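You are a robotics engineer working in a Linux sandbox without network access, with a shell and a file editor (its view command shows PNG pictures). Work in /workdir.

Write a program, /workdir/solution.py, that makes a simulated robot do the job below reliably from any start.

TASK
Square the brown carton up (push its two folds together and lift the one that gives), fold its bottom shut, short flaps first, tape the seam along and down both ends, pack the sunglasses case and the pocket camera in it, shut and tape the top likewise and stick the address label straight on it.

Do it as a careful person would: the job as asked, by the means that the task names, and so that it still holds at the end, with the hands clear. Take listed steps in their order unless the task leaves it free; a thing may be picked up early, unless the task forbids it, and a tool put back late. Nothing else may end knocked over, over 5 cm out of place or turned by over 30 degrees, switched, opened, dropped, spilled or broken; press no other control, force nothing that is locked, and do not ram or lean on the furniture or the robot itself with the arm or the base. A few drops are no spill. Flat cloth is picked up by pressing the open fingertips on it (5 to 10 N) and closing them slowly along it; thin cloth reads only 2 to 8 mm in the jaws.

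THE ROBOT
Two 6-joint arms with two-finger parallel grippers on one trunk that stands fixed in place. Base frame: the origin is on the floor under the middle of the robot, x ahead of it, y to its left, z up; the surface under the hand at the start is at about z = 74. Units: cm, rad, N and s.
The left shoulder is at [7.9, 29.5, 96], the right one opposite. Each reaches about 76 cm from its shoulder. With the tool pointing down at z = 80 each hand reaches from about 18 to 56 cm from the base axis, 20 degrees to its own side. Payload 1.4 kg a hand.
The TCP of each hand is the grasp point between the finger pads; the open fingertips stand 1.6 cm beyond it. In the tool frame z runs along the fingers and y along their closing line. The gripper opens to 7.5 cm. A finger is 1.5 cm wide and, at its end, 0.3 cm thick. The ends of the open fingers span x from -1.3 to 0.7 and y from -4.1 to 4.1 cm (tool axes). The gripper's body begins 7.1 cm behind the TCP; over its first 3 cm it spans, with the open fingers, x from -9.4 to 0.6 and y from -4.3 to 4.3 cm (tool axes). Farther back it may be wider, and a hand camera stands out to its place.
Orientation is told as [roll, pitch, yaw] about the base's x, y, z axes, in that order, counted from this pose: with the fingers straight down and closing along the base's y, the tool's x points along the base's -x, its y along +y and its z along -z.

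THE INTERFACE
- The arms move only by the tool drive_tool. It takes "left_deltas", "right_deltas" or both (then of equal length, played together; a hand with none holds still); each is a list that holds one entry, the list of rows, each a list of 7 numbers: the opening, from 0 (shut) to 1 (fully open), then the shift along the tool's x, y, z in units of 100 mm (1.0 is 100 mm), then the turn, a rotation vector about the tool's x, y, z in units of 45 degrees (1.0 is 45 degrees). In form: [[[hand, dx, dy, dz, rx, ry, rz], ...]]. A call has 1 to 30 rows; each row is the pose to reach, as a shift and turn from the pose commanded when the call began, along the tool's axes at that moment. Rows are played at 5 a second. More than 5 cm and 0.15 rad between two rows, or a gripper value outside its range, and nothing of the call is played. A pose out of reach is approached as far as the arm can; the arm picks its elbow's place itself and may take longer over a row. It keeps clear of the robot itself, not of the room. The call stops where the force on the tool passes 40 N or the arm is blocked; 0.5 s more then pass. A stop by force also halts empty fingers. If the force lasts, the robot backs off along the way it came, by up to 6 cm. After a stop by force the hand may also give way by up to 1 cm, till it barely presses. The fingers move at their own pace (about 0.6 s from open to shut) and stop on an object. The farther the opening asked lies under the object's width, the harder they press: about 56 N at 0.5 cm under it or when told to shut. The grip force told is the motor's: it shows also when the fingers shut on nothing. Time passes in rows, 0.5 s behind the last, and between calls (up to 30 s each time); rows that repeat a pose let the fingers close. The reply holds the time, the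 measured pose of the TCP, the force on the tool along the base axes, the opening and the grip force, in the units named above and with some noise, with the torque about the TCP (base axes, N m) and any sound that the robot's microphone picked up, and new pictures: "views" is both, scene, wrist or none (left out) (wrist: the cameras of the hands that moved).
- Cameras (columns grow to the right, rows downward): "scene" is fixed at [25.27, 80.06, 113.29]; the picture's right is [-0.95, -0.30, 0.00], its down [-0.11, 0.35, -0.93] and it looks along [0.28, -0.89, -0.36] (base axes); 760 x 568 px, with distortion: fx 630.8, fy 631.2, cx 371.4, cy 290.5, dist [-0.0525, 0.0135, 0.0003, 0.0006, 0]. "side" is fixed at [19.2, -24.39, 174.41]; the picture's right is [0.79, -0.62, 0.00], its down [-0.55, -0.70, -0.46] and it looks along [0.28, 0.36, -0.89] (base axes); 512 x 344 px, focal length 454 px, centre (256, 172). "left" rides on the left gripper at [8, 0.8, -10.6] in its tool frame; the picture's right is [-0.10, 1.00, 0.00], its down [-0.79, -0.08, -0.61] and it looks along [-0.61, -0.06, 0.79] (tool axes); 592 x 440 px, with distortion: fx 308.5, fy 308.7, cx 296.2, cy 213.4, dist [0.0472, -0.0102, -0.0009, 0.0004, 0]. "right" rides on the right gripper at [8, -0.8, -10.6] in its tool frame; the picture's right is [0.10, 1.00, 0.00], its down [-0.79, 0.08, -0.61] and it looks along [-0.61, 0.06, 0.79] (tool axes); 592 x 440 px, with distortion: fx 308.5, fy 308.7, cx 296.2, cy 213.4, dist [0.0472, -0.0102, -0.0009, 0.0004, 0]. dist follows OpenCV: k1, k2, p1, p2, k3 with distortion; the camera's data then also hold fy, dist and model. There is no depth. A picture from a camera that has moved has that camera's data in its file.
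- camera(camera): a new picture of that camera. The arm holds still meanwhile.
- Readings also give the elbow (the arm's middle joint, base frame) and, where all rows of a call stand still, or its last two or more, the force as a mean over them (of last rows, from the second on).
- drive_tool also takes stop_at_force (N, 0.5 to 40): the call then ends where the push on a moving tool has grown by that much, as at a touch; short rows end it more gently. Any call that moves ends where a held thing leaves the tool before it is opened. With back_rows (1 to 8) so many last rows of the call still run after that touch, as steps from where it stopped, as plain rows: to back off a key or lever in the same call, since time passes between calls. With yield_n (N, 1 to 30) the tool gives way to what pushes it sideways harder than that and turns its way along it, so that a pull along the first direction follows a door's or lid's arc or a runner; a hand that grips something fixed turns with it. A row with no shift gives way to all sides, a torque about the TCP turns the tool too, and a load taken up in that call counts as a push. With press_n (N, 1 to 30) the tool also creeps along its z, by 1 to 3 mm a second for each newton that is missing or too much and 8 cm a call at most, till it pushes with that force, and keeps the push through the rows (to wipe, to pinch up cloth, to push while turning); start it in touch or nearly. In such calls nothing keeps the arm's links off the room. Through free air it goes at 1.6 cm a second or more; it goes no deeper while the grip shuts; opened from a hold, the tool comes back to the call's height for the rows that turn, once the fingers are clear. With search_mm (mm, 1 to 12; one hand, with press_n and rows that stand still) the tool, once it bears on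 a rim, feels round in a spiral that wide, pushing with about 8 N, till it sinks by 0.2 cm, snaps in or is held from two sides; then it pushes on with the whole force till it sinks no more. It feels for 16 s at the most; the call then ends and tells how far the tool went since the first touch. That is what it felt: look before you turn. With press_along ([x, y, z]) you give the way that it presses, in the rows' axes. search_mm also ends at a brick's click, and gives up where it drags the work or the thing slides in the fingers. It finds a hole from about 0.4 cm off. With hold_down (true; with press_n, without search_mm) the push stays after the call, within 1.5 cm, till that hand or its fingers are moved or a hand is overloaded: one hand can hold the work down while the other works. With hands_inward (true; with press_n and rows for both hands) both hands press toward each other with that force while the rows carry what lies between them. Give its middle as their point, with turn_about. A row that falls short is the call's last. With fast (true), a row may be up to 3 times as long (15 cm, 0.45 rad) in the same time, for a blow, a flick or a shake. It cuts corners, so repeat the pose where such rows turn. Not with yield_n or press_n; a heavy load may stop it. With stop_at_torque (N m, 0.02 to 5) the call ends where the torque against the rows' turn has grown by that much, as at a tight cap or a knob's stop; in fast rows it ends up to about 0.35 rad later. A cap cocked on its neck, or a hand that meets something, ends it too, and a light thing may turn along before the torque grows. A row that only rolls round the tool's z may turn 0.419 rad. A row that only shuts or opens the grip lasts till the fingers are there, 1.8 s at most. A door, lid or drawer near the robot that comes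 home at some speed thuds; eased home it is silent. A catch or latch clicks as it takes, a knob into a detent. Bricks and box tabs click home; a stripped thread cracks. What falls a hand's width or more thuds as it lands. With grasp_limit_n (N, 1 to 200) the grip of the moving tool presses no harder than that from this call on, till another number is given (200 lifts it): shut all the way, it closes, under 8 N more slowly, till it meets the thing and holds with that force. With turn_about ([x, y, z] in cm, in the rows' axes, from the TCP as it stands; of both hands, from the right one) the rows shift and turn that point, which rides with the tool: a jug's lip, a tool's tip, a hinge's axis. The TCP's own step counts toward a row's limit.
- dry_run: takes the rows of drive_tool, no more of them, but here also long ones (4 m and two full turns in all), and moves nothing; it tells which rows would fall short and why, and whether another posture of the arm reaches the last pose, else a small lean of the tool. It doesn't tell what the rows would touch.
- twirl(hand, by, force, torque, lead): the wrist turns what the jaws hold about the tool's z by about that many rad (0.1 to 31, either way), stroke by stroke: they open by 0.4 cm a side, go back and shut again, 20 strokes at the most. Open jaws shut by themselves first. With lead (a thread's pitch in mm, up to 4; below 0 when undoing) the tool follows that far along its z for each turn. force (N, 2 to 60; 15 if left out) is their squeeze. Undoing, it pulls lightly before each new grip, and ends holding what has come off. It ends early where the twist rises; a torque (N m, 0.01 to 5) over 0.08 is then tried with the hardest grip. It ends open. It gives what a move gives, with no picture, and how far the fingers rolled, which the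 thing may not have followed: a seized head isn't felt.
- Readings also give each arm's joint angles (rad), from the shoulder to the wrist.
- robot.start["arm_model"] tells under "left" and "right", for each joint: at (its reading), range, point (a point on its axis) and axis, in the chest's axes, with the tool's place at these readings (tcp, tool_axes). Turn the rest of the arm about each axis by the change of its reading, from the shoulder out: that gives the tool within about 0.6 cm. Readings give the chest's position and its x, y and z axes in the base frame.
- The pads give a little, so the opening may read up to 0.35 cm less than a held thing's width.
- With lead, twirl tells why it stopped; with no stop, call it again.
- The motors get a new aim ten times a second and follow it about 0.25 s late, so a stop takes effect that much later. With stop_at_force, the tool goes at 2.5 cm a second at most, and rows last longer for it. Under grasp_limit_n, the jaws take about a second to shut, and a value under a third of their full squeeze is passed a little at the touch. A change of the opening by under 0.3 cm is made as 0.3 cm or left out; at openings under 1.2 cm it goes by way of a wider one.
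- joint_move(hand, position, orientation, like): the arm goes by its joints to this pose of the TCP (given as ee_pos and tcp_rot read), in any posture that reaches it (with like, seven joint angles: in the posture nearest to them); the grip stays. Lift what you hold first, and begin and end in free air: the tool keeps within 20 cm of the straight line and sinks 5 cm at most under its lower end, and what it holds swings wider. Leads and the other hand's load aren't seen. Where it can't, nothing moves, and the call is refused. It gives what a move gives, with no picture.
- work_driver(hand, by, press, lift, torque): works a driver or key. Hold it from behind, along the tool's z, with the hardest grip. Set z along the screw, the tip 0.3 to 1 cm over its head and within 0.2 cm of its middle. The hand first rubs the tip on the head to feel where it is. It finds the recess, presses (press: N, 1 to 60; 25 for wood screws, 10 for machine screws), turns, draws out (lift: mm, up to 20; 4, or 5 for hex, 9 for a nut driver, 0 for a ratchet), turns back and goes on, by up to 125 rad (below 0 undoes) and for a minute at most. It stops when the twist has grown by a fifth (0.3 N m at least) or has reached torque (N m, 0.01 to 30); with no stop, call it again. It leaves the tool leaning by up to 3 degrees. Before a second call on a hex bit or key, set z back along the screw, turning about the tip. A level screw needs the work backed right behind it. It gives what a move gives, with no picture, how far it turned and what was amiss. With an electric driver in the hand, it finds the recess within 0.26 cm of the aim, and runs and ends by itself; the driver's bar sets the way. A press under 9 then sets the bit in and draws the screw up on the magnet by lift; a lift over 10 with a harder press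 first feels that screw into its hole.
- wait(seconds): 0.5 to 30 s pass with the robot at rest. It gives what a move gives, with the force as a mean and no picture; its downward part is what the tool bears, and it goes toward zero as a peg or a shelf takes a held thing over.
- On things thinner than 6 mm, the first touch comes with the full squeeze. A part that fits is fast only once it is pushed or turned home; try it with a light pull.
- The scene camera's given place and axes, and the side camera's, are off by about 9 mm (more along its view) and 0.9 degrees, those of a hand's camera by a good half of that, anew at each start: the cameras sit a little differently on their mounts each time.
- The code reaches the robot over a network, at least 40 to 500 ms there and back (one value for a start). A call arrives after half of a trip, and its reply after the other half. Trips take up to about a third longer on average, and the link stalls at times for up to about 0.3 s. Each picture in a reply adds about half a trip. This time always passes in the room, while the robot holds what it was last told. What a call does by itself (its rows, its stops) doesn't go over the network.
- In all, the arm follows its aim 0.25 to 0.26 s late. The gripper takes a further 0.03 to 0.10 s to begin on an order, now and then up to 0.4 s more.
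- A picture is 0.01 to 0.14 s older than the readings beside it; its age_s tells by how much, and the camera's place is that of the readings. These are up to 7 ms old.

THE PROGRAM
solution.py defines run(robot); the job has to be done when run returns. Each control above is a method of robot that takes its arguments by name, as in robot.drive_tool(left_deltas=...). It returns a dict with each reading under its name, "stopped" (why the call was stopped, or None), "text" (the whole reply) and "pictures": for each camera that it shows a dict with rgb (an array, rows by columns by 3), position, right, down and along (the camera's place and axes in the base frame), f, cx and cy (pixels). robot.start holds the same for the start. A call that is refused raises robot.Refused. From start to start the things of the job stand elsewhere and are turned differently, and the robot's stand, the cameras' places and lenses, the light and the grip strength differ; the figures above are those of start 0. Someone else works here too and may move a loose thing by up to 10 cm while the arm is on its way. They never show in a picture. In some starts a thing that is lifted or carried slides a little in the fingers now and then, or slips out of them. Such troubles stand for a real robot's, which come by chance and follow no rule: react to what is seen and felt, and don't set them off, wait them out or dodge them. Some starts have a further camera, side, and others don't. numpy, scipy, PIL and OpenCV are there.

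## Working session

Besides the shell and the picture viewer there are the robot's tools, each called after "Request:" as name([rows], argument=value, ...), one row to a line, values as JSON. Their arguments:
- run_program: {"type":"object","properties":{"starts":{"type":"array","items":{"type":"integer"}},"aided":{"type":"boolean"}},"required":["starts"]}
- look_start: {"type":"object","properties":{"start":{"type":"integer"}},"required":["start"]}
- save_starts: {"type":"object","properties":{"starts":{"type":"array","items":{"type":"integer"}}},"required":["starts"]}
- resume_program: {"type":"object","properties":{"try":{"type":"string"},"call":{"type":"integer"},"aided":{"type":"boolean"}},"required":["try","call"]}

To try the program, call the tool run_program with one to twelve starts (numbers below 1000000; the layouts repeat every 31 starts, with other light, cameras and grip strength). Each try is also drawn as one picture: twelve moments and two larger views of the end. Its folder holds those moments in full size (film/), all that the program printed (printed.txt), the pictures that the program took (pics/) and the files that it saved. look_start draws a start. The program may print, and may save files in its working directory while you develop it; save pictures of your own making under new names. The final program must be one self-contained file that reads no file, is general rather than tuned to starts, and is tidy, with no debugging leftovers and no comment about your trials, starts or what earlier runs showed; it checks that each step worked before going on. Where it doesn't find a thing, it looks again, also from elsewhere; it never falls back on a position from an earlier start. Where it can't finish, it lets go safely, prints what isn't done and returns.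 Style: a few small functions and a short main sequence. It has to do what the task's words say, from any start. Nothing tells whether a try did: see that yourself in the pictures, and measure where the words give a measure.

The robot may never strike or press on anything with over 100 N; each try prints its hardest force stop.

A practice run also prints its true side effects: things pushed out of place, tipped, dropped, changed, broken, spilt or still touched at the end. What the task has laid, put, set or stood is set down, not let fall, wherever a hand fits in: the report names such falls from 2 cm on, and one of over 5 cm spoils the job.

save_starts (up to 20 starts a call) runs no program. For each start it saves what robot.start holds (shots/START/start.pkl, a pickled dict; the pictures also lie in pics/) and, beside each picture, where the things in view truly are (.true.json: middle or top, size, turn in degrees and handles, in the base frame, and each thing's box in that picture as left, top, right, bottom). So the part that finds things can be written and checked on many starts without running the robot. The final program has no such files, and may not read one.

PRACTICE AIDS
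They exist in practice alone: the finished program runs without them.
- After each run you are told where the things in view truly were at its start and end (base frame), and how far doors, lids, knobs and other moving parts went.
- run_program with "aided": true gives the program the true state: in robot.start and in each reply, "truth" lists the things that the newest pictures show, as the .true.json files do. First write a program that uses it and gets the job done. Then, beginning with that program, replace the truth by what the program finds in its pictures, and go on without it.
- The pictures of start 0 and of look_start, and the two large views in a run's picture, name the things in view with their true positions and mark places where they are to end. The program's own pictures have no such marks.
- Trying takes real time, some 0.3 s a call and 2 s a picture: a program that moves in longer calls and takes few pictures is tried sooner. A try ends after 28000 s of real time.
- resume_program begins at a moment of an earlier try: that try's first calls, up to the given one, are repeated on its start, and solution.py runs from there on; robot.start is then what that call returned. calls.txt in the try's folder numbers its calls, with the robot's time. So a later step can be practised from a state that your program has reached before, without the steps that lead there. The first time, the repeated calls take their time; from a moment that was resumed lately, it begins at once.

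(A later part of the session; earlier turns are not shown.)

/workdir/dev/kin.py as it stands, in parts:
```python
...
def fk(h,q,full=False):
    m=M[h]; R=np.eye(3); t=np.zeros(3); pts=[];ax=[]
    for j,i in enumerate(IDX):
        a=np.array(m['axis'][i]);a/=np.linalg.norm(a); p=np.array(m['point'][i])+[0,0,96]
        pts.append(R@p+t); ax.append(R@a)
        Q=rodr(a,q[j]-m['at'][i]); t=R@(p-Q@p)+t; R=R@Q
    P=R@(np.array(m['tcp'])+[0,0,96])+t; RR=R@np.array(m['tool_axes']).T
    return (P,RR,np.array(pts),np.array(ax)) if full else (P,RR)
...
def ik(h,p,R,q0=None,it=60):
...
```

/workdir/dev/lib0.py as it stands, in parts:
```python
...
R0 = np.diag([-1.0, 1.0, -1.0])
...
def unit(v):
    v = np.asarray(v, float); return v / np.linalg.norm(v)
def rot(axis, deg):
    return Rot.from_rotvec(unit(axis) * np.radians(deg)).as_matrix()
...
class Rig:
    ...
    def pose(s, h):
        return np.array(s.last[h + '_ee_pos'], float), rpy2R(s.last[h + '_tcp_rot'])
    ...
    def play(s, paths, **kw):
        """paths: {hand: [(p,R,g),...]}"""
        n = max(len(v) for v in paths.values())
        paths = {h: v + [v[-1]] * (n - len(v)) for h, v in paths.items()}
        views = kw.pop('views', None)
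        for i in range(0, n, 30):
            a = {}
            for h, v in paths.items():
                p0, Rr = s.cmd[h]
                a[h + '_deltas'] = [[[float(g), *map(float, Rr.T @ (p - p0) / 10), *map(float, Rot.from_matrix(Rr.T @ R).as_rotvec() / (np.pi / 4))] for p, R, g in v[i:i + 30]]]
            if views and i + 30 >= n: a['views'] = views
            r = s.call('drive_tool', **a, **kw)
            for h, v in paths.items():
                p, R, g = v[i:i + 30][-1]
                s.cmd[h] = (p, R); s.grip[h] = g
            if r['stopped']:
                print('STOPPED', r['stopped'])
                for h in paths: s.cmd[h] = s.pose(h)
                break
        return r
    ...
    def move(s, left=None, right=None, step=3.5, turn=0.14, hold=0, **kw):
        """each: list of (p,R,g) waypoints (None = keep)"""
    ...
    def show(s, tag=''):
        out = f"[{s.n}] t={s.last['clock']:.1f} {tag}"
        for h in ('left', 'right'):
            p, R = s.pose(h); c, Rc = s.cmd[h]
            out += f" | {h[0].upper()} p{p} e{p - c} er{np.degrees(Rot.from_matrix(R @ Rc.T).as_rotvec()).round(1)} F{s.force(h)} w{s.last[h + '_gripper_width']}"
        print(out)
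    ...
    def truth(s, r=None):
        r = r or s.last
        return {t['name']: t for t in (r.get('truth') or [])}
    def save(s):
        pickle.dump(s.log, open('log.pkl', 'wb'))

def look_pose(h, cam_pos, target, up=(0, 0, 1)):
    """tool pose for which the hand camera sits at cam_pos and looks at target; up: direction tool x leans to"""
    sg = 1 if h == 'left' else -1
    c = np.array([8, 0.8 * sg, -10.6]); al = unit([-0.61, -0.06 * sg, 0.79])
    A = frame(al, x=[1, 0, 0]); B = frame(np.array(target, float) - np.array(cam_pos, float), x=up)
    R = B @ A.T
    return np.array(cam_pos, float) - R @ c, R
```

```bash
cd /workdir/dev; cat > reach.py <<'EOF'
from kin import *
from lib0 import *
import sys
# pitch: tool z leaning forward (outward) by a deg
for lean in (-15,0,15,30,45,60,90):
    print('lean',lean,'  r=',list(range(10,76,5)))
    for z in range(114,73,-4):
        row=''
        for r in range(10,76,5):
            R=rot([0,1,0],-lean)@R0
            q,e,m=ik('left',np.array([6+r,30,z],float),R)
            row+=('  %2d'%min(99,np.degrees(m)) if e<0.1 else '   .')
        print('  z=%3d'%z,row)
P,R,pts,ax=fk('left',[0,0,np.pi/2,0,np.pi/2,0],True)
print(P,R,pts,ax)
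EOF
python3 reach.py
```

```text
lean -15   r= [10, 15, 20, 25, 30, 35, 40, 45, 50, 55, 60, 65, 70, 75]
  z=114    .   .   .   .   .   .   .   .   .   .   .   .   .   .
  z=110    .   .   .   .   .   .   .   .   .   .   .   .   .   .
  z=106    .   .   .   .   .   .   .   .   .   .   .   .   .   .
  z=102    .   .   .   .   .   .   .   .   .   .   .   .   .   .
  z= 98    0   1   1   .   .   .   .   .   .   .   .   .   .   .
  z= 94    9  11  10   7   2   .   .   .   .   .   .   .   .   .
  z= 90   19  20  19  16  11   3   .   .   .   .   .   .   .   .
  z= 86   31  31  28  24  19  11   .   .   .   .   .   .   .   .
  z= 82   27  38  37  32  26  18   5   .   .   .   .   .   .   .
  z= 78   24  36  46  40  33  24  12   .   .   .   .   .   .   .
  z= 74   23  35  48  47  39  30  17   .   .   .   .   .   .   .
lean 0   r= [10, 15, 20, 25, 30, 35, 40, 45, 50, 55, 60, 65, 70, 75]
  z=114    .   .   .   .   .   .   .   .   .   .   .   .   .   .
  z=110    .   .   .   .   .   .   .   .   .   .   .   .   .   .
  z=106    .   .   .   .   .   .   .   .   .   .   .   .   .   .
  z=102    .   1   3   3   0   .   .   .   .   .   .   .   .   .
  z= 98    5   9  12  12  10   5   .   .   .   .   .   .   .   .
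  z= 94   14  19  21  21  19  14   7   .   .   .   .   .   .   .
  z= 90   24  29  31  30  28  23  16   2   .   .   .   .   .   .
  z= 86   23  32  41  39  36  31  24  12   .   .   .   .   .   .
  z= 82   17  26  37  49  44  39  31  20   .   .   .   .   .   .
  z= 78   12  22  34  47  53  46  38  27   .   .   .   .   .   .
  z= 74    9  20  32  45  59  53  44  33   .   .   .   .   .   .
lean 15   r= [10, 15, 20, 25, 30, 35, 40, 45, 50, 55, 60, 65, 70, 75]
  z=114    .   .   .   .   .   .   .   .   .   .   .   .   .   .
  z=110    .   .   .   .   .   .   .   .   .   .   .   .   .   .
  z=106    .   1   5   8   8   5   .   .   .   .   .   .   .   .
  z=102    2   9  14  17  17  16  11   .   .   .   .   .   .   .
  z= 98   10  17  23  26  26  25  21  13   .   .   .   .   .   .
  z= 94   17  26  32  35  35  34  30  24   8   .   .   .   .   .
  z= 90   25  30  37  44  45  43  39  32  21   .   .   .   .   .
  z= 86   16  22  30  40  51  51  47  40  30   .   .   .   .   .
  z= 82    7  15  24  35  46  59  55  48  38   .   .   .   .   .
  z= 78    0   9  20  31  43  56  62  55  45  22   .   .   .   .
  z= 74    .   6  17  29  42  55  69  61  51  28   .   .   .   .
lean 30   r= [10, 15, 20, 25, 30, 35, 40, 45, 50, 55, 60, 65, 70, 75]
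  z=114    .   .   1   4   6   5   .   .   .   .   .   .   .   .
  z=110    .   4   9  14  16  16  14   5   .   .   .   .   .   .
  z=106    3  11  17  22  25  26  25  20   2   .   .   .   .   .
  z=102    9  18  25  31  34  35  34  31  23   .   .   .   .   .
  z= 98   14  25  33  40  43  44  43  40  34  19   .   .   .   .
  z= 94   20  30  34  40  49  54  52  49  44  33   .   .   .   .
  z= 90   19  21  25  32  41  52  61  58  52  43   .   .   .   .
  z= 86   10  12  17  26  35  46  59  66  60  51  21   .   .   .
  z= 82    1   3  11  20  31  42  55  69  67  58  34   .   .   .
  z= 78    .   .   5  16  27  39  52  67  73  62  40   .   .   .
  z= 74    .   .   3  14  26  38  51  66  67  58  42   .   .   .
lean 45   r= [10, 15, 20, 25, 30, 35, 40, 45, 50, 55, 60, 65, 70, 75]
  z=114    0   9  16  21  26  28  28  26  16   .   .   .   .   .
  z=110    6  15  23  29  34  37  38  37  33   .   .   .   .   .
  z=106   11  21  30  37  43  46  48  47  44  36   .   .   .   .
  z=102   15  26  37  45  51  55  57  56  53  48  25   .   .   .
  z= 98   12  23  32  36  42  50  59  65  62  57  45   .   .   .
  z= 94    4  19  23  27  34  42  52  64  71  66  56   .   .   .
  z= 90    .  12  14  19  26  36  46  58  72  74  64  28   .   .
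  z= 86    .   3   5  11  20  30  42  54  68  79  68  39   .   .
  z= 82    .   .   .   5  15  26  38  51  65  75  65  44   .   .
  z= 78    .   .   .   1  13  24  37  50  64  70  61  47   .   .
  z= 74    .   .   .   1  13  24  37  50  64  64  55  43   .   .
lean 60   r= [10, 15, 20, 25, 30, 35, 40, 45, 50, 55, 60, 65, 70, 75]
  z=114   12  22  31  39  45  50  53  54  53  48   .   .   .   .
  z=110   16  25  33  43  53  59  62  63  63  59  45   .   .   .
  z=106   10  18  28  40  45  51  58  68  72  69  60  23   .   .
  z=102    2  12  24  32  36  42  50  59  71  78  70  45   .   .
  z= 98    .   5  19  22  27  33  42  52  64  78  78  55   .   .
  z= 94    .   .  12  13  18  26  36  46  59  72  82  63  25   .
  z= 90    .   .   3   5  11  20  30  42  54  68  79  68  37   .
  z= 86    .   .   .   .   5  16  27  39  52  64  72  64  42   .
  z= 82    .   .   .   .   2  13  25  37  50  57  65  60  45   .
  z= 78    .   .   .   .   2  13  25  35  42  51  59  55  41   .
  z= 74    .   .   .   .   .   4  16  26  36  45  54  49  35   .
lean 90   r= [10, 15, 20, 25, 30, 35, 40, 45, 50, 55, 60, 65, 70, 75]
  z=114    .   3  12  23  33  36  42  50  60  65  68  70  45   .
  z=110    .   .   5  19  23  27  34  42  52  56  59  65  56   .
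  z=106    .   .   .  13  14  19  26  36  46  47  51  57  64  29
  z=102    .   .   .   4   6  12  20  30  35  38  43  49  57  40
  z= 98    .   .   .   .   .   5  15  22  25  29  35  42  51  45
  z= 94    .   .   .   .   .   1   5   9  15  21  28  35  45  48
  z= 90    .   .   .   .   .   .   .   .   5  13  21  29  39  44
  z= 86    .   .   .   .   .   .   .   .   .   6  15  24  35  38
  z= 82    .   .   .   .   .   .   .   .   .   0  10  20  31  31
  z= 78    .   .   .   .   .   .   .   .   .   .   6  17  29  22
  z= 74    .   .   .   .   .   .   .   .   .   .   3  14  28   .
[ 56.53  29.99 124.  ] [[ 0.  0.  1.]
 [ 0.  1. -0.]
 [-1.  0.  0.]] [[  6.    30.    91.91]
 [  8.    30.    96.  ]
 [  8.    30.   122.4 ]
 [ 32.5   30.   128.4 ]
 [ 39.9   29.99 132.35]
 [ 43.43  30.   128.4 ]] [[ 0.  0. -1.]
 [ 0.  1.  0.]
 [ 0.  1. -0.]
 [ 0.  1.  0.]
 [-0.  0.  1.]
 [-1.  0. -0.]]
```

```bash
cd /workdir; python3 - <<'EOF'
s=open('dev/lib0.py').read()
s=s.replace("""            if r['stopped']:
                print('STOPPED', r['stopped'])""","""            if r['stopped'] or 'out of reach' in r['text']:
                print('STOPPED', r['stopped'], [l for l in r['text'].split('\\n') if 'out of reach' in l])""")
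open('dev/lib0.py','w').write(s)
EOF
cd dev; cat > t1.py <<'EOF'
from kin import *
from lib0 import *
gun=np.array([45.5,41,78.1]); tip=gun+[13,-3,0]
for cp,tg,up in [(gun+[-4,-3,22],tip+[8,0,0],(-1,0,0)),(gun+[-8,-14,16],tip+[4,4,2],(-1,0,0)),(gun+[-6,12,18],tip+[4,-4,2],(-1,0,0)),(gun+[-2,0,24],gun+[14,0,0],(-1,0,0)),(gun+[-2,-3,22],tip+[0,0,0],(0,1,0)),(gun+[4,-3,22],tip+[0,0,0],(0,-1,0))]:
    p,R=look_pose('left',cp,tg,up); print(p,R[:,2],ik('left',p,R))
EOF
python3 t1.py
```

```text
[51.39 38.01 91.2 ] [ 0.19  0.08 -0.98] (array([-0.14,  0.77,  1.02,  1.15,  1.62, -0.14]), np.float64(0.007335440716840682), np.float64(0.38566086626414764))
[47.69 33.26 88.27] [ 0.22  0.76 -0.61] (array([0.24, 0.73, 1.46, 0.88, 2.49, 0.11]), np.float64(0.00027586685240945974), np.float64(0.6196873109214835))
[48.43 45.46 89.74] [ 0.09 -0.71 -0.7 ] (array([-0.55,  1.24,  0.34,  1.5 ,  0.85, -0.61]), np.float64(13.158884654387288), np.float64(0.03717606567284437))
[50.76 41.01 90.95] [-0.07  0.08 -0.99] (array([-0.19,  1.25,  0.14,  1.54,  1.66, -0.19]), np.float64(2.5740004232948936), np.float64(0.0))
[51.   38.15 89.11] [ 0.51  0.61 -0.61] (array([ 0.14,  0.5 ,  1.99,  0.05,  2.31, -1.48]), np.float64(0.00942576050775057), np.float64(0.5788421988715069))
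[54.53 37.85 87.79] [ 0.23 -0.61 -0.76] (array([-0.44,  1.13,  0.76,  1.32,  0.87,  0.95]), np.float64(0.00019242736803795223), np.float64(0.21637709458735999))
```

```bash
cd /workdir; python3 - <<'EOF'
s=open('dev/lib0.py').read()
s=s.replace("al = unit([-0.61, -0.06 * sg, 0.79])","al = unit([-0.40, -0.04 * sg, 0.92])")
open('dev/lib0.py','w').write(s)
EOF
cd dev; cat > t1.py <<'EOF'
from kin import *
from lib0 import *
gun=np.array([45.5,41,78.1]); tip=gun+[13,-3,0]
for cp,tg,up in [(gun+[-1,-3,20],tip+[-1,0,0],(-1,0,0)),(gun+[-2,-14,16],tip+[0,0,0],(-1,0,0)),(gun+[-4,9,19],tip+[0,0,0],(-1,0,0)),(gun+[-8,0,27],gun+[3,0,0],(-1,0,0)),(gun+[10,-6,22],tip+[0,0,0],(0,-1,0)),(gun+[10,3,22],tip+[0,0,0],(0,1,0))]:
    p,R=look_pose('left',cp,tg,up); print(p,R[:,2],ik('left',p,R))
EOF
python3 t1.py
cat > e1.py <<'EOF'
def run(robot):
    g = Rig(robot)
    gun=np.array([45.5,41,78.1]); tip=gun+[13,-3,0]
    for cp,tg,up in [(gun+[-8,0,27],gun+[3,0,0],(-1,0,0)),(gun+[-1,-3,20],tip+[-1,0,0],(-1,0,0)),(gun+[-2,-14,16],tip+[0,0,0],(-1,0,0)),(gun+[-4,9,19],tip+[0,0,0],(-1,0,0)),(gun+[10,-6,22],tip+[0,0,0],(0,-1,0))]:
        p, R = look_pose('left', cp, tg, up)
        r = g.move(left=(p, R), hold=2, views='wrist'); g.show()
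    lab = np.array([55.3, -21.7, 82.7])
    for cp, tg, up in [((lab + [-14, 0, 22]), lab + [-2, 0, 0], (-1, 0, 0)),((lab + [-22, -8, 14]), lab + [-2, 0, 0], (-1, 0, 0))]:
        p, R = look_pose('right', cp, tg, up)
        r = g.move(right=(p, R), hold=2, views='wrist'); g.show()
    g.save()
EOF
cd ..; cat dev/lib0.py dev/e1.py > solution.py
cat > dev/mont.py <<'EOF'
import sys,glob
from PIL import Image,ImageDraw
# usage: mont.py out cols width files...
out,cols,w=sys.argv[1],int(sys.argv[2]),int(sys.argv[3]); fs=sys.argv[4:]
h=int(w*0.747); rows=(len(fs)+cols-1)//cols
W=Image.new('RGB',(cols*w,rows*h))
for i,f in enumerate(fs):
    im=Image.open(f).convert('RGB'); s=min(w/im.width,h/im.height); im=im.resize((int(im.width*s),int(im.height*s)),Image.LANCZOS)
    ImageDraw.Draw(im).text((4,4),f.split('/')[-1],fill=(255,255,0))
    W.paste(im,((i%cols)*w,(i//cols)*h))
W.save(out,quality=90)
EOF
```

```text
[54.15 37.66 88.95] [ 0.17  0.04 -0.99] (array([-0.14,  0.98,  0.73,  1.26,  1.59, -0.14]), np.float64(0.001009709258080428), np.float64(0.27479459421649577))
[53.86 31.44 87.04] [ 0.25  0.58 -0.77] (array([0.18, 0.9 , 1.08, 0.99, 2.24, 0.05]), np.float64(0.003939826998214738), np.float64(0.5481103029360608))
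[51.78 45.21 90.14] [ 0.24 -0.48 -0.84] (array([-0.48,  1.15,  0.43,  1.53,  1.  , -0.4 ]), np.float64(4.821157595396676), np.float64(0.0038099127374942032))
[45.25 40.66 94.29] [-0.02  0.04 -1.  ] (array([-0.22,  0.76,  0.93,  1.47,  1.62, -0.22]), np.float64(0.00093518985077955), np.float64(0.07017678367132185))
[57.51 39.81 87.86] [ 0.09 -0.27 -0.96] (array([-0.35,  1.4 ,  0.03,  1.54,  1.28,  1.2 ]), np.float64(1.9166042330979787), np.float64(0.0))
[56.74 37.63 88.49] [ 0.18  0.15 -0.97] (array([-0.02,  0.83,  1.08,  1.05,  1.71, -1.59]), np.float64(0.0005093115414485372), np.float64(0.4646563046084471))
```

Request:
run_program(starts=[3])

```text
start 3: the program ran to its end; ended at 16 s after 7 calls; force stops 0; side effects: none; picture: runs/004_start3/film.png
truly, at the start (base frame, cm): brown carton middle [42.8, 20.1, 74.2], turned -99.0 degrees; sunglasses case middle [43.6, -20.8, 77.1], turned -95.0 degrees; brown carton inside top [38.4, 20.8, 81.3], turned -99.0 degrees; pocket camera middle [35.3, -20.1, 76.9], turned -95.0 degrees; address label middle [55.3, -21.7, 82.7], turned -95.0 degrees; brown carton back bottom flap middle [32.2, 7.6, 75.1], turned to 0.0 degrees (shut 90.0, open 0.0); brown carton front bottom flap middle [34.3, 21.4, 74.2], turned to 0.0 degrees (shut 90.0, open 0.0); brown carton left bottom flap middle [35.1, 24.3, 74.8], turned to 0.0 degrees (shut 90.0, open 0.0); brown carton back wall middle [40.7, 6.3, 75.1], turned to 178.0 degrees (shut 90.0, open 0.0); brown carton left wall middle [43.3, 23.1, 74.8], turned to 2.0 degrees (shut 90.0, open 0.0); brown carton back top flap middle [49.2, 5.0, 75.1], turned to 0.0 degrees (shut 90.0, open 0.0); brown carton front top flap middle [51.3, 18.8,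 74.2], turned to 0.0 degrees (shut 90.0, open 0.0); brown carton left top flap middle [51.4, 21.8, 74.8], turned to 0.0 degrees (shut 90.0, open 0.0); brown carton right top flap middle [48.4, 2.0, 74.4], turned to -0.0 degrees (shut 90.0, open 0.0); blue tape gun middle [45.5, 41.0, 78.1], turned 0.0 degrees; tape gun board middle [46.2, 41.0, 74.6], turned -90.0 degrees
truly, at the end (base frame, cm): brown carton middle [42.8, 20.1, 74.2], turned -99.0 degrees; sunglasses case middle [43.6, -20.8, 77.1], turned -95.0 degrees; brown carton inside top [38.4, 20.8, 81.3], turned -99.0 degrees; pocket camera middle [35.3, -20.1, 76.9], turned -95.0 degrees; address label middle [55.3, -21.7, 82.7], turned -95.0 degrees; blue tape gun middle [45.5, 41.0, 78.1], turned 0.0 degrees; tape gun board middle [46.2, 41.0, 74.6], turned -90.0 degrees; lost property board middle [48.1, -21.2, 74.6], turned -95.0 degrees; label feeder middle [57.9, -21.9, 78.9], turned -95.0 degrees; teal t-shirt middle [45.0, 63.1, 77.5], its own corners (two of the hem, then the upper outer ends) [[44.5, 55.0, 74.2], [42.7, 62.6, 74.1], [54.8, 64.7, 74.1], [37.7, 57.0, 74.3]], the middle of its top edge [50.3, 72.3, 74.2], 17% lying open; brown carton left top flap middle [51.4, 21.8, 74.8], turned to 0.0 degrees (shut 90.0, open 0.0); brown carton left wall middle [43.3, 23.1, 74.8], turned to 2.0 degrees (shut 90.0, open 0.0); brown carton front top flap middle [51.3, 18.8, 74.2], turned to 0.0 degrees (shut 90.0, open 0.0); brown carton left bottom flap middle [35.1, 24.3, 74.8], turned to 0.0 degrees (shut 90.0, open 0.0); brown carton front bottom flap middle [34.3, 21.4, 74.2], turned to 0.0 degrees (shut 90.0, open 0.0); brown carton back top flap middle [49.2, 5.0, 75.1], turned to 0.0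 degrees (shut 90.0, open 0.0)
truly, parts that move: brown carton back bottom flap turns from 90 (shut) to 0 (open) degrees: 0 at the start, 0 to 0 on the way, 0 at the end; brown carton front bottom flap turns from 90 (shut) to 0 (open) degrees: 0 at the start, 0 to 0 on the way, 0 at the end; brown carton left bottom flap turns from 90 (shut) to 0 (open) degrees: 0 at the start, 0 to 0 on the way, 0 at the end; brown carton back wall turns from 90 (shut) to 0 (open) degrees: 178 at the start, 178 to 178 on the way, 178 at the end; brown carton left wall turns from 90 (shut) to 0 (open) degrees: 2 at the start, 2 to 2 on the way, 2 at the end; brown carton back top flap turns from 90 (shut) to 0 (open) degrees: 0 at the start, 0 to 0 on the way, 0 at the end; brown carton front top flap turns from 90 (shut) to 0 (open) degrees: 0 at the start, 0 to 0 on the way, 0 at the end; brown carton left top flap turns from 90 (shut) to 0 (open) degrees: 0 at the start, 0 to 0 on the way, 0 at the end
[1] t=2.8  | L p[45.27 40.56 94.37] e[ 0.02 -0.1   0.08] er[-0.1 -0.2  0. ] F[-2.8  0.1 -0.7] w7.49 | R p[ 27.13 -44.86  99.89] e[-0.01  0.    0.01] er[0. 0. 0.] F[ 0.5 -0.6 -0.4] w7.49
[2] t=4.7  | L p[54.04 37.84 89.14] e[-0.11  0.18  0.19] er[ 0.1  0.1 -0.1] F[-5.4  0.5 -0.7] w7.49 | R p[ 27.13 -44.86  99.89] e[-0.01  0.    0.01] er[0. 0. 0.] F[-0.2  0.4 -0.1] w7.49
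[3] t=6.8  | L p[53.96 31.44 87.46] e[ 0.1  -0.    0.42] er[-0.4  0.  -0.3] F[-0.4 -0.1  1.1] w7.49 | R p[ 27.13 -44.87  99.89] e[-0.01 -0.01  0.01] er[0. 0. 0.] F[ 0.1 -0.4  0.2] w7.49
STOPPED None ['left hand out of reach, approached as far as the arm can: row 9 (row 9: joint 4 at its end (1 is at the shoulder); short by 1.1 cm and 0.087 rad)']
[4] t=9.4  | L p[51.95 44.25 90.02] e[0. 0. 0.] er[0. 0. 0.] F[-3.3 -1.  -0.8] w7.49 | R p[ 27.12 -44.88  99.89] e[-0.02 -0.02  0.01] er[0. 0. 0.] F[-1.  -0.5 -0.1] w7.49
STOPPED None ['left hand out of reach, approached as far as the arm can: row 3 (row 3: joint 4 at its end (1 is at the shoulder); short by 0.4 cm and 0.07 rad)']
[5] t=10.8  | L p[53.01 43.2  89.53] e[0. 0. 0.] er[0. 0. 0.] F[-0.4  0.9 -0.3] w7.49 | R p[ 27.13 -44.87  99.89] e[-0.01 -0.01  0.01] er[0. 0. 0.] F[ 0.4 -0.7  1. ] w7.49
[6] t=13.9  | L p[52.81 43.12 88.84] e[-0.2  -0.08 -0.69] er[-0.4  0.8  0.1] F[0.2 0.2 0.4] w7.49 | R p[ 50.1  -21.38  95.02] e[-0.12 -0.02  0.19] er[ 0.5 -0.5  0.3] F[-4.4 -1.2 -2. ] w7.49
[7] t=16.0  | L p[52.8  43.13 88.84] e[-0.21 -0.07 -0.69] er[-0.4  0.8  0.1] F[0.7 0.9 0. ] w7.49 | R p[ 45.55 -26.55  91.92] e[0.23 0.03 0.  ] er[-0.3  0.4 -0.6] F[ 1.8 -0.3  0.5] w7.49
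```

```bash
cd /workdir; ls runs/004_start3/pics/*.png; python3 dev/mont.py tmp/a.jpg 3 660 runs/004_start3/pics/00[1-4]_left.png runs/004_start3/pics/00[6-9]_right.png
```

```text
runs/004_start3/pics/000_left.png
runs/004_start3/pics/000_right.png
runs/004_start3/pics/000_scene.png
runs/004_start3/pics/000_side.png
runs/004_start3/pics/001_left.png
runs/004_start3/pics/002_left.png
runs/004_start3/pics/003_left.png
runs/004_start3/pics/005_left.png
runs/004_start3/pics/006_left.png
runs/004_start3/pics/007_right.png
runs/004_start3/pics/009_right.png
```

View /workdir/tmp/a.jpg

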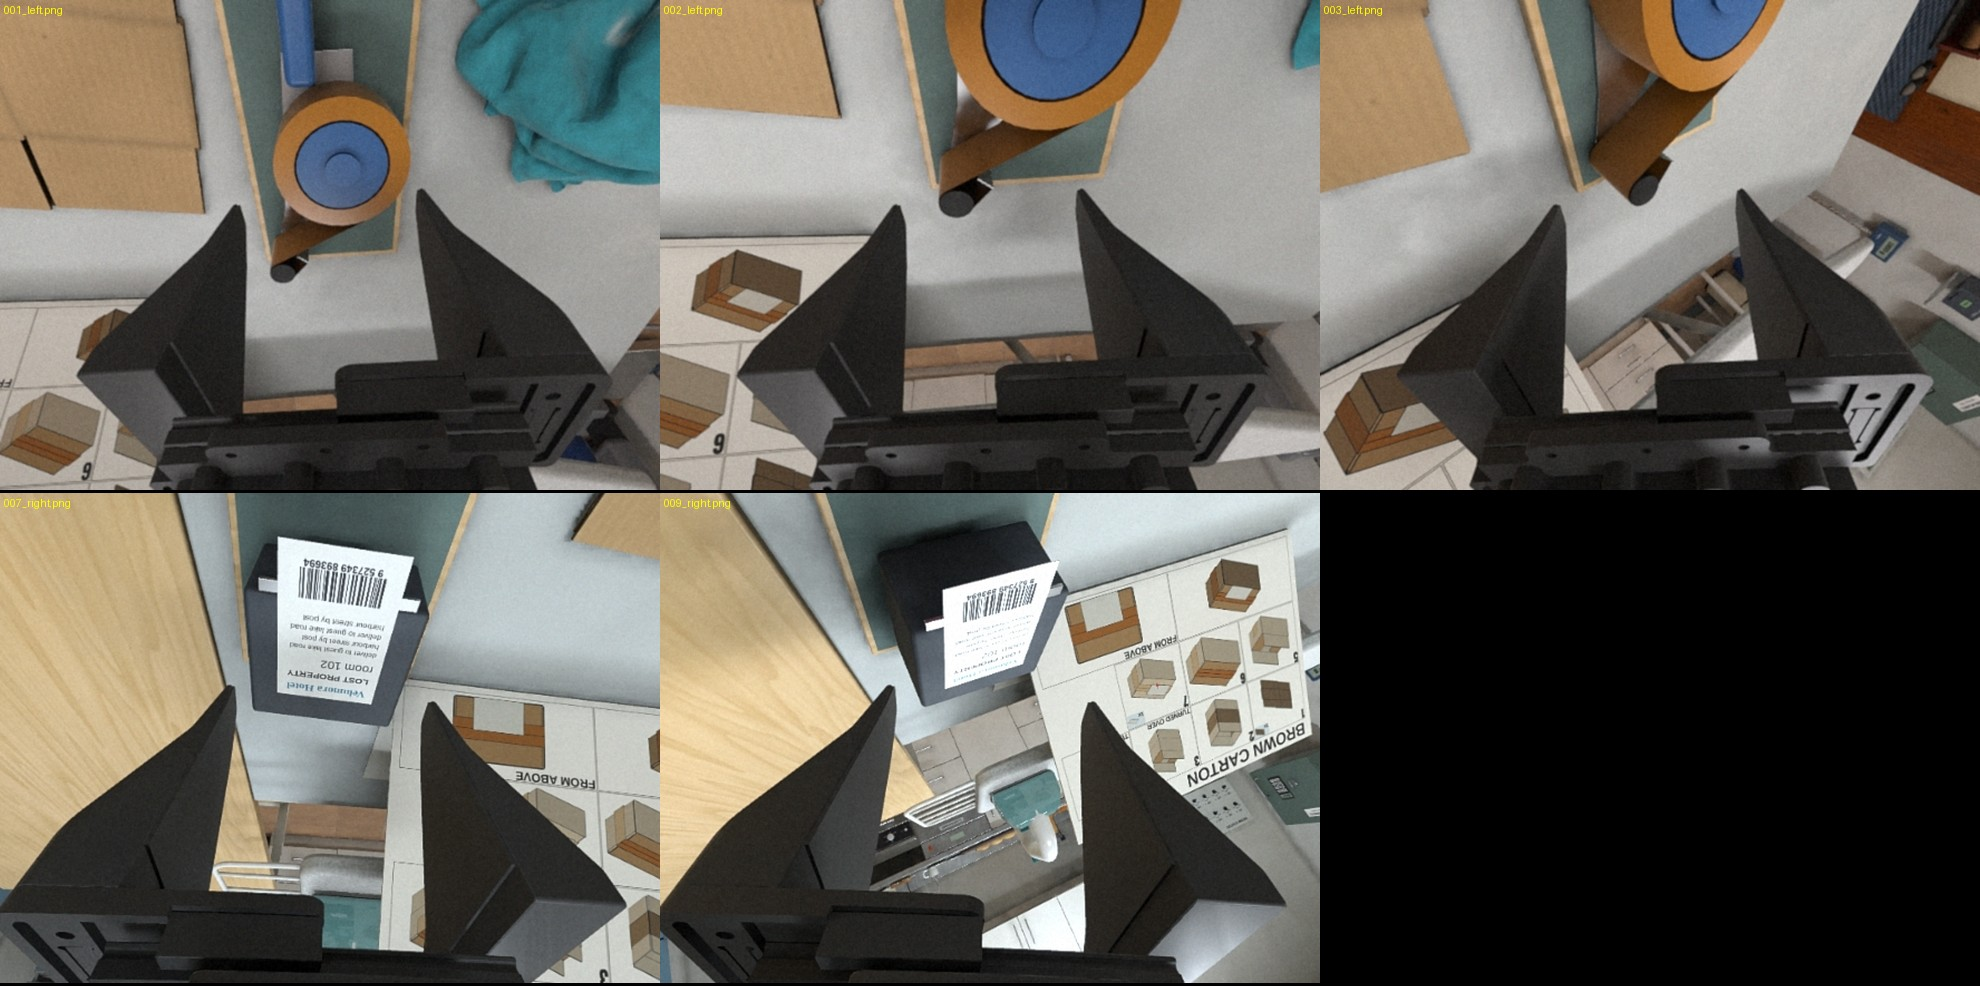

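```bash
cd /workdir; python3 -c "
from PIL import Image
W=Image.new('RGB',(1800,600))
W.paste(Image.open('runs/004_start3/pics/002_left.png').crop((220,70,360,210)).resize((600,600),Image.LANCZOS).point(lambda v:int(255*(v/255)**0.6)),(0,0))
W.paste(Image.open('runs/004_start3/pics/003_left.png').crop((220,60,360,200)).resize((600,600),Image.LANCZOS).point(lambda v:int(255*(v/255)**0.6)),(600,0))
W.paste(Image.open('runs/004_start3/pics/005_left.png').crop((180,20,400,240)).resize((600,600),Image.LANCZOS).point(lambda v:int(255*(v/255)**0.6)),(1200,0))
W.save('tmp/b.jpg',quality=92)
"
```

```text
(no output)
```

View /workdir/tmp/b.jpg

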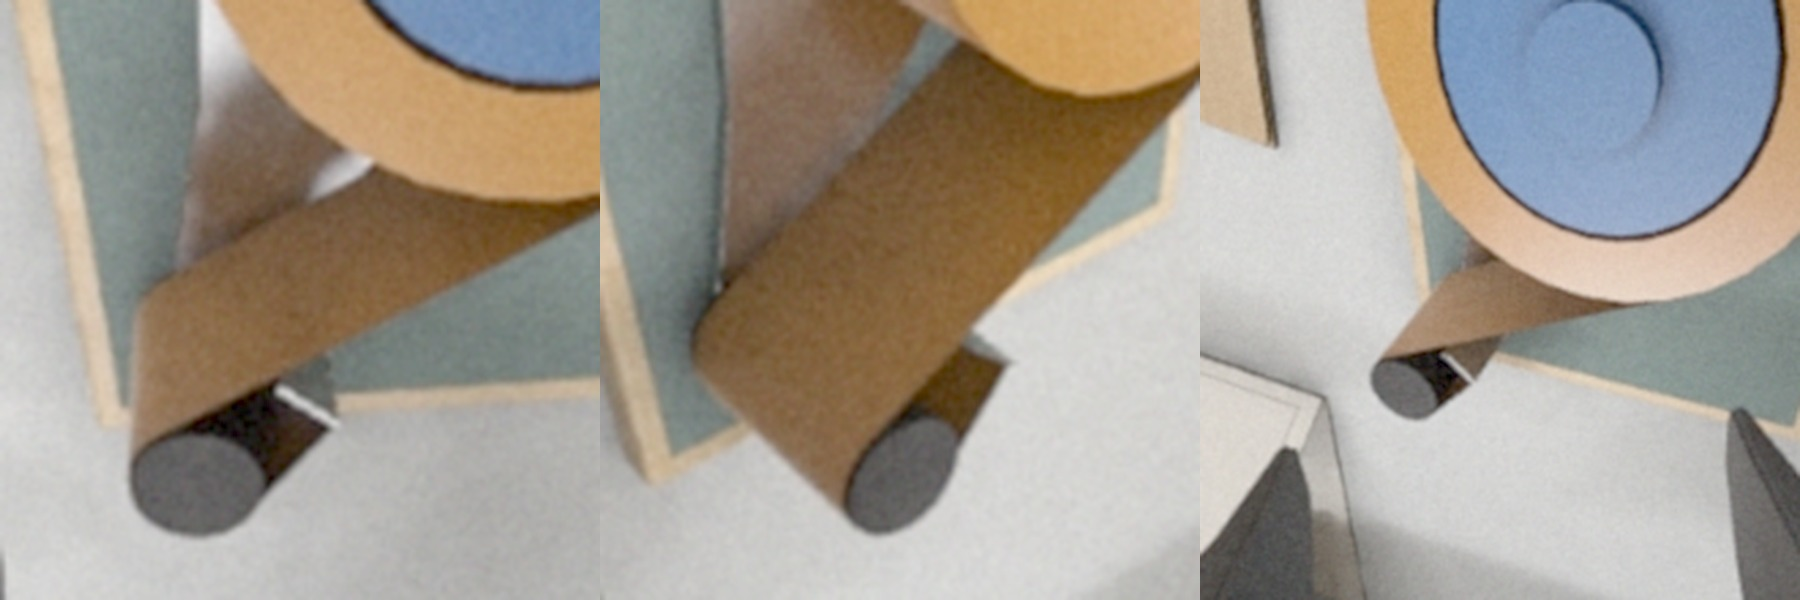

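```bash
cd /workdir; cat >> dev/lib0.py <<'EOF'

def short(g, r=None):
    T = g.truth(r); o = []
    c = T.get('brown carton')
    if c: o.append(f"C{c['centre']} yaw{c['yaw']} tilt{c['tilt']}")
    for n, t in sorted(T.items()):
        if 'now' in t: o.append(''.join(w[0] for w in n.split()[2:]) + f"={t['now']:.0f}")
    for n in ('blue tape gun',):
        if n in T: o.append(f"gun{T[n]['centre']} yaw{T[n]['yaw']} tilt{T[n]['tilt']}")
    for n in T:
        if 'tape' in n and 'gun' not in n: o.append(str(T[n]))
    print('     ', ' '.join(o))
def tip(p, R, d=1.6):
    return np.array(p, float) - R[:, 2] * d, R
X, Y, Z = np.eye(3)
EOF
cat > dev/e2.py <<'EOF'
def run(robot):
    g = Rig(robot)
    cx, yl, yr = 44.3, 26.4, -7.6
    RL = rot(X, -10) @ R0; RR = rot(X, 35) @ R0
    g.move(left=(*tip([cx, yl + 1.8, 78], RL), 0), right=(*tip([cx, yr - 1.8, 78], RR), 0), hold=2); g.show()
    for z in (76, 75, 74.5, 74, 73.5, 73):
        g.move(left=tip([cx, yl + 1.8, z], RL), right=tip([cx, yr - 1.8, z], RR), hold=2); g.show(f'z{z}')
        print('   tips', [g.pose(h)[0] + 1.6 * g.pose(h)[1][:, 2] for h in ('left', 'right')], g.last['left_mean force'], g.last['right_mean force'])
    z = 74.2
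    g.move(left=tip([cx, yl + 1.8, z], RL), right=tip([cx, yr - 1.8, z], RR), hold=2); g.show(f'z{z}')
    for d in (0.6, 0.0, -0.5):
        g.move(left=tip([cx, yl + d, z], RL), right=tip([cx, yr - d, z], RR), hold=2, step=0.5, views='scene'); g.show(f'd{d}'); short(g)
    for a in (8, 16, 30, 45, 60, 75, 90):
        t = np.radians(a)
        g.move(right=tip([cx, yr + 14 - 13.3 * np.cos(t), z + 13.3 * np.sin(t) - 1.5 * a / 90], RR), hold=2, step=1, views='scene'); g.show(f'a{a}'); short(g)
    g.save()
EOF
cat dev/lib0.py dev/e2.py > solution.py
```

```text
(no output)
```

Request:
run_program(starts=[28], aided=true)

```text
start 28: the program ran to its end; ended at 28 s after 18 calls; force stops 0; side effects: none; picture: runs/005_start28/film.png
truly, at the start (base frame, cm): brown carton middle [44.3, 16.4, 74.2], turned -90.0 degrees; sunglasses case middle [37.7, -19.9, 77.1], turned -93.0 degrees; brown carton inside top [39.9, 16.4, 81.3], turned -90.0 degrees; pocket camera middle [29.4, -19.5, 76.9], turned -93.0 degrees; address label middle [49.4, -20.5, 82.7], turned -93.0 degrees; brown carton front bottom flap middle [35.7, 16.3, 74.2], turned to 0.0 degrees (shut 90.0, open 0.0); brown carton left bottom flap middle [36.1, 19.3, 74.8], turned to 0.0 degrees (shut 90.0, open 0.0); brown carton back bottom flap middle [35.8, 2.3, 75.1], turned to 0.0 degrees (shut 90.0, open 0.0); brown carton left wall middle [44.3, 19.4, 74.8], turned to 2.0 degrees (shut 90.0, open 0.0); brown carton right bottom flap middle [36.2, -0.7, 74.4], turned to -0.0 degrees (shut 90.0, open 0.0); brown carton back wall middle [44.4, 2.4, 75.1], turned to 178.0 degrees (shut 90.0, open 0.0); brown carton right wall middle [44.5, -0.6, 74.4], turned to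 2.0 degrees (shut 90.0, open 0.0); lost property board middle [42.1, -20.1, 74.6], turned -93.0 degrees; brown carton left top flap middle [52.6, 19.5, 74.8], turned to 0.0 degrees (shut 90.0, open 0.0); brown carton front top flap middle [53.0, 16.5, 74.2], turned to 0.0 degrees (shut 90.0, open 0.0); label feeder middle [52.0, -20.6, 78.9], turned -93.0 degrees
truly, at the end (base frame, cm): brown carton middle [44.3, 16.1, 74.2], turned -90.0 degrees; sunglasses case middle [37.7, -19.8, 77.1], turned -93.0 degrees; brown carton inside top [39.9, 16.1, 81.3], turned -90.0 degrees; pocket camera middle [29.4, -19.4, 76.9], turned -93.0 degrees; address label middle [49.5, -20.4, 82.7], turned -93.0 degrees; brown carton left wall middle [44.3, 19.1, 74.8], turned to 2.0 degrees (shut 90.0, open 0.0); brown carton left bottom flap middle [36.1, 19.1, 74.8], turned to 0.0 degrees (shut 90.0, open 0.0); brown carton left top flap middle [52.6, 19.2, 74.8], turned to 0.0 degrees (shut 90.0, open 0.0); brown carton back wall middle [44.5, 2.1, 75.1], turned to 178.0 degrees (shut 90.0, open 0.0); tape gun board middle [39.6, 37.4, 74.6], turned -86.0 degrees; blue tape gun middle [38.9, 37.4, 78.1], turned 4.0 degrees; brown carton front bottom flap middle [35.7, 16.1, 74.2], turned to 0.0 degrees (shut 90.0, open 0.0); brown carton front top flap middle [53.0, 16.2, 74.2], turned to 0.0 degrees (shut 90.0, open 0.0); brown carton back top flap middle [53.1, 2.2, 75.1], turned to 0.0 degrees (shut 90.0, open 0.0); brown carton back bottom flap middle [35.8, 2.1, 75.1], turned to 0.0 degrees (shut 90.0, open 0.0); carton leaflet middle [69.6, 7.1, 87.3], turned -93.0 degrees
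truly, parts that move: brown carton front bottom flap turns from 90 (shut) to 0 (open) degrees: 0 at the start, 0 to 0 on the way, 0 at the end; brown carton left bottom flap turns from 90 (shut) to 0 (open) degrees: 0 at the start, 0 to 0 on the way, 0 at the end; brown carton back bottom flap turns from 90 (shut) to 0 (open) degrees: 0 at the start, 0 to 0 on the way, 0 at the end; brown carton left wall turns from 90 (shut) to 0 (open) degrees: 2 at the start, 2 to 2 on the way, 2 at the end; brown carton right bottom flap turns from 90 (shut) to 0 (open) degrees: -0 at the start, -0 to -0 on the way, -0 at the end; brown carton back wall turns from 90 (shut) to 0 (open) degrees: 178 at the start, 178 to 178 on the way, 178 at the end; brown carton right wall turns from 90 (shut) to 0 (open) degrees: 2 at the start, 2 to 2 on the way, 2 at the end; brown carton left top flap turns from 90 (shut) to 0 (open) degrees: 0 at the start, 0 to 0 on the way, 0 at the end
 p[44.28 26.41 75.58] e[-0.02  0.23 -0.2 ] er[ 0.1  0.3 -0.1] F[1.9 0.4 0.4] w0.0 | R p[44.9  -9.01 79.78] e[ 0.6  -0.99  4.27] er[ 0.5  0.9 -2.4] F[-8.1 -7.9 18.4] w0.0
      C[44.3, 16.1, 74.2] yaw-90.0 tilt0 bw=178 fbf=0 lbf=0 ltf=0 lw=2 rbf=-0 rw=2 gun[38.9, 37.4, 78.1] yaw4.0 tilt0
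[12] t=16.9 a8 | L p[44.27 26.41 75.58] e[-0.03  0.23 -0.2 ] er[ 0.1  0.3 -0.1] F[1.1 0.4 2.3] w0.0 | R p[44.92 -8.96 79.85] e[ 0.62 -1.27  2.62] er[-0.1  0.8 -2.6] F[-2.4 -5.6 12.3] w0.0
      C[44.3, 16.1, 74.2] yaw-90.0 tilt0 bw=178 fbf=0 lbf=0 ltf=0 lw=2 rbf=-0 rw=2 gun[38.9, 37.4, 78.1] yaw4.0 tilt0
[13] t=18.4 a16 | L p[44.26 26.4  75.59] e[-0.04  0.22 -0.19] er[-0.   0.3 -0.1] F[1.3 1.7 1.9] w0.0 | R p[44.6  -7.48 79.75] e[ 0.3  -0.18  0.84] er[-0.6 -0.7 -0.5] F[-0.6  0.3  1.1] w0.0
      C[44.3, 16.1, 74.2] yaw-90.0 tilt0 btf=0 bw=178 fbf=0 lbf=0 ltf=0 lw=2 rbf=-0 rw=2 gun[38.9, 37.4, 78.1] yaw4.0 tilt0
[14] t=20.3 a30 | L p[44.26 26.41 75.59] e[-0.04  0.23 -0.19] er[-0.   0.3 -0.1] F[-0.3 -0.3  1.9] w0.0 | R p[44.27 -6.28 81.07] e[-0.03 -0.24 -0.59] er[-0.7  0.2 -0.2] F[ 0.4 -0.8 -0.4] w0.0
      C[44.3, 16.1, 74.2] yaw-90.0 tilt0 bbf=0 btf=0 bw=178 fbf=0 lbf=0 ltf=0 lw=2 rbf=-0 rw=2 gun[38.9, 37.4, 78.1] yaw4.0 tilt0
[15] t=22.1 a45 | L p[44.26 26.41 75.6 ] e[-0.04  0.23 -0.18] er[-0.   0.3 -0.1] F[0.6 0.5 1.4] w0.0 | R p[44.21 -4.07 83.72] e[-0.09 -0.15 -0.45] er[-0.2  0.3 -0.1] F[0.1 0.5 0.4] w0.0
      C[44.3, 16.1, 74.2] yaw-90.0 tilt0 bbf=0 btf=0 bw=178 fbf=0 lbf=0 ltf=0 lw=2 rbf=-0 rw=2 gun[38.9, 37.4, 78.1] yaw4.0 tilt0
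[16] t=24.0 a60 | L p[44.26 26.41 75.6 ] e[-0.04  0.23 -0.18] er[-0.   0.3 -0.1] F[0.5 0.9 1.5] w0.0 | R p[44.32 -1.23 86.03] e[ 0.02 -0.06  0.  ] er[ 0.2 -0.1  0. ] F[-0.5  0.   0.4] w0.0
      C[44.3, 16.1, 74.2] yaw-90.0 tilt0 btf=0 bw=178 fbf=0 ftf=0 lbf=0 ltf=0 lw=2 rbf=-0 rw=2 gun[38.9, 37.4, 78.1] yaw4.0 tilt0
[17] t=25.9 a75 | L p[44.26 26.41 75.6 ] e[-0.04  0.23 -0.18] er[-0.   0.3 -0.1] F[1.2 1.4 1.3] w0.0 | R p[44.33  1.99 87.36] e[ 0.03 -0.05  0.25] er[ 0.3 -0.4  0. ] F[-0.5 -1.  -0.6] w0.0
      C[44.3, 16.1, 74.2] yaw-90.0 tilt0 bbf=0 btf=0 bw=178 fbf=0 ftf=0 lbf=0 ltf=0 lw=2 rw=2 gun[38.9, 37.4, 78.1] yaw4.0 tilt0
[18] t=27.7 a90 | L p[44.26 26.4  75.6 ] e[-0.04  0.22 -0.18] er[-0.   0.3 -0.1] F[0.2 0.9 2.3] w0.0 | R p[44.32  5.47 87.57] e[ 0.02 -0.01  0.26] er[ 0.3 -0.3  0. ] F[-1.6 -0.3  0.6] w0.0
      C[44.3, 16.1, 74.2] yaw-90.0 tilt0 bbf=0 btf=0 bw=178 fbf=0 ftf=0 lbf=0 ltf=0 lw=2 rw=2 gun[38.9, 37.4, 78.1] yaw4.0 tilt0
```

```bash
cd /workdir; head -20 runs/005_start28/printed.txt | cut -c1-260; ls runs/005_start28/film runs/005_start28/pics | head -40
```

```text
[1] t=2.6  | L p[44.24 28.52 79.74] e[-0.06  0.04  0.16] er[ 0.1 -0.2  0.1] F[-1.2 -1.1 -0.4] w0.0 | R p[ 44.42 -10.04  80.06] e[0.12 0.28 0.75] er[ 0.1 -0.7 -0.1] F[-1.3 -0.8  1.3] w0.0
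[2] t=3.8 z76 | L p[44.39 28.51 77.89] e[0.09 0.03 0.31] er[ 0.1 -0.3  0.1] F[0.2 0.1 0. ] w0.0 | R p[44.52 -9.84 79.94] e[0.22 0.48 2.63] er[ 1.4 -0.8  0. ] F[-4.6 -2.3  9.5] w0.0
   tips [array([44.4 , 28.23, 76.31]), array([44.54, -8.89, 78.65])] [0.11, -0.2, 0.63] [-4.66, -1.79, 9.51]
[3] t=5.0 z75 | L p[44.36 28.5  76.86] e[0.06 0.02 0.28] er[ 0.1 -0.2  0. ] F[ 0.  -0.2  0.9] w0.0 | R p[44.51 -9.71 79.99] e[0.21 0.61 3.68] er[ 2.5 -0.6  0.1] F[-6.1 -2.2 14.1] w0.0
   tips [array([44.37, 28.22, 75.28]), array([44.52, -8.74, 78.72])] [-0.56, -0.06, 0.39] [-5.52, -2.37, 14.0]
[4] t=6.2 z74.5 | L p[44.44 28.51 76.39] e[0.14 0.03 0.31] er[ 0.1 -0.3  0. ] F[-0.2  0.3 -0.2] w0.0 | R p[44.54 -9.66 79.99] e[0.24 0.66 4.18] er[ 2.8 -0.2  0. ] F[-5.1 -3.2 15.1] w0.0
   tips [array([44.45, 28.23, 74.81]), array([44.55, -8.68, 78.73])] [0.05, -0.27, 0.55] [-6.28, -3.18, 15.22]
[5] t=7.5 z74 | L p[44.43 28.53 75.86] e[0.13 0.05 0.28] er[ 0.1 -0.3  0. ] F[ 0.6  0.  -0.2] w0.0 | R p[44.57 -9.63 79.98] e[0.27 0.69 4.67] er[ 2.9 -0.1 -0.1] F[-7.8 -2.6 19.4] w0.0
   tips [array([44.44, 28.25, 74.28]), array([44.57, -8.65, 78.72])] [-0.06, 0.05, 0.7] [-8.69, -3.4, 18.68]
[6] t=8.7 z73.5 | L p[44.45 28.55 75.53] e[0.15 0.07 0.45] er[ 0.1 -0.3  0. ] F[-1.1  1.   4.3] w0.0 | R p[44.58 -9.62 79.94] e[0.28 0.7  5.13] er[ 3.  -0.1 -0.1] F[-9.  -2.6 19.8] w0.0
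   tips [array([44.46, 28.27, 73.95]), array([44.58, -8.64, 78.68])] [-0.4, 0.03, 3.06] [-9.2, -3.81, 20.54]
[7] t=9.9 z73 | L p[44.46 28.54 75.5 ] e[0.16 0.06 0.92] er[ 0.1 -0.3  0. ] F[-0.5  1.4  6.7] w0.0 | R p[44.61 -9.59 79.91] e[0.31 0.73 5.6 ] er[ 3.   0.1 -0.3] F[-8.9 -3.1 21.7] w0.0
   tips [array([44.47, 28.26, 73.92]), array([44.61, -8.61, 78.65])] [-1.57, 0.25, 5.24] [-10.57, -4.19, 22.6]
[8] t=11.1 z74.2 | L p[44.4  28.52 75.58] e[ 0.1   0.04 -0.2 ] er[ 0.1 -0.2  0. ] F[0.4 0.5 2.6] w0.0 | R p[44.6  -9.59 80.01] e[0.3  0.73 4.5 ] er[ 3.   0.1 -0.3] F[-6.  -3.9 19.1] w0.0
[9] t=12.7 d0.6 | L p[44.37 27.51 75.6 ] e[ 0.07  0.23 -0.18] er[ 0.1 -0.  -0.1] F[0.  0.2 0. ] w0.0 | R p[44.68 -9.33 80.01] e[ 0.38 -0.21  4.5 ] er[ 2.7  0.5 -1.1] F[-6.4 -5.6 18.6] w0.0
      C[44.3, 16.4, 74.2] yaw-90.0 tilt0 bw=178 ftf=0 lbf=0 ltf=0 lw=2 rbf=-0 rw=2 gun[38.9, 37.4, 78.1] yaw4.0 tilt0
[10] t=14.2 d0.0 | L p[44.29 26.88 75.6 ] e[-0.01  0.2  -0.18] er[ 0.1  0.2 -0.2] F[1.  0.  0.4] w0.0 | R p[44.69 -9.26 79.98] e[ 0.39 -0.74  4.47] er[ 2.   0.7 -1.3] F[-5.5 -8.1 17.4] w0.0
      C[44.3, 16.4, 74.2] yaw-90.0 tilt0 bw=178 fbf=0 lbf=0 ltf=0 lw=2 rbf=-0 rw=2 gun[38.9, 37.4, 78.1] yaw4.0 tilt0
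[11] t=15.5 d-0.5 | L p[44.28 26.41 75.58] e[-0.02  0.23 -0.2 ] er[ 0.1  0.3 -0.1] F[1.9 0.4 0.4] w0.0 | R p[44.9  -9.01 79.78] e[ 0.6  -0.99  4.27] er[ 0.5  0.9 -2.4] F[-8.1 -7.9 18.4] w0.0
      C[44.3, 16.1, 74.2] yaw-90.0 tilt0 bw=178 fbf=0 lbf=0 ltf=0 lw=2 rbf=-0 rw=2 gun[38.9, 37.4, 78.1] yaw4.0 tilt0
runs/005_start28/film:
00_0s.png
01_5s.png
02_11s.png
03_14s.png
04_15s.png
05_17s.png
06_18s.png
07_20s.png
08_22s.png
09_26s.png
10_28s.png
11_28s.png

runs/005_start28/pics:
000_left.json
000_left.png
000_right.json
000_right.png
000_scene.json
000_scene.png
000_side.json
000_side.png
011_scene.json
011_scene.png
012_scene.json
012_scene.png
013_scene.json
013_scene.png
014_scene.json
014_scene.png
015_scene.json
015_scene.png
016_scene.json
016_scene.png
017_scene.json
017_scene.png
018_scene.json
018_scene.png
019_scene.json
```

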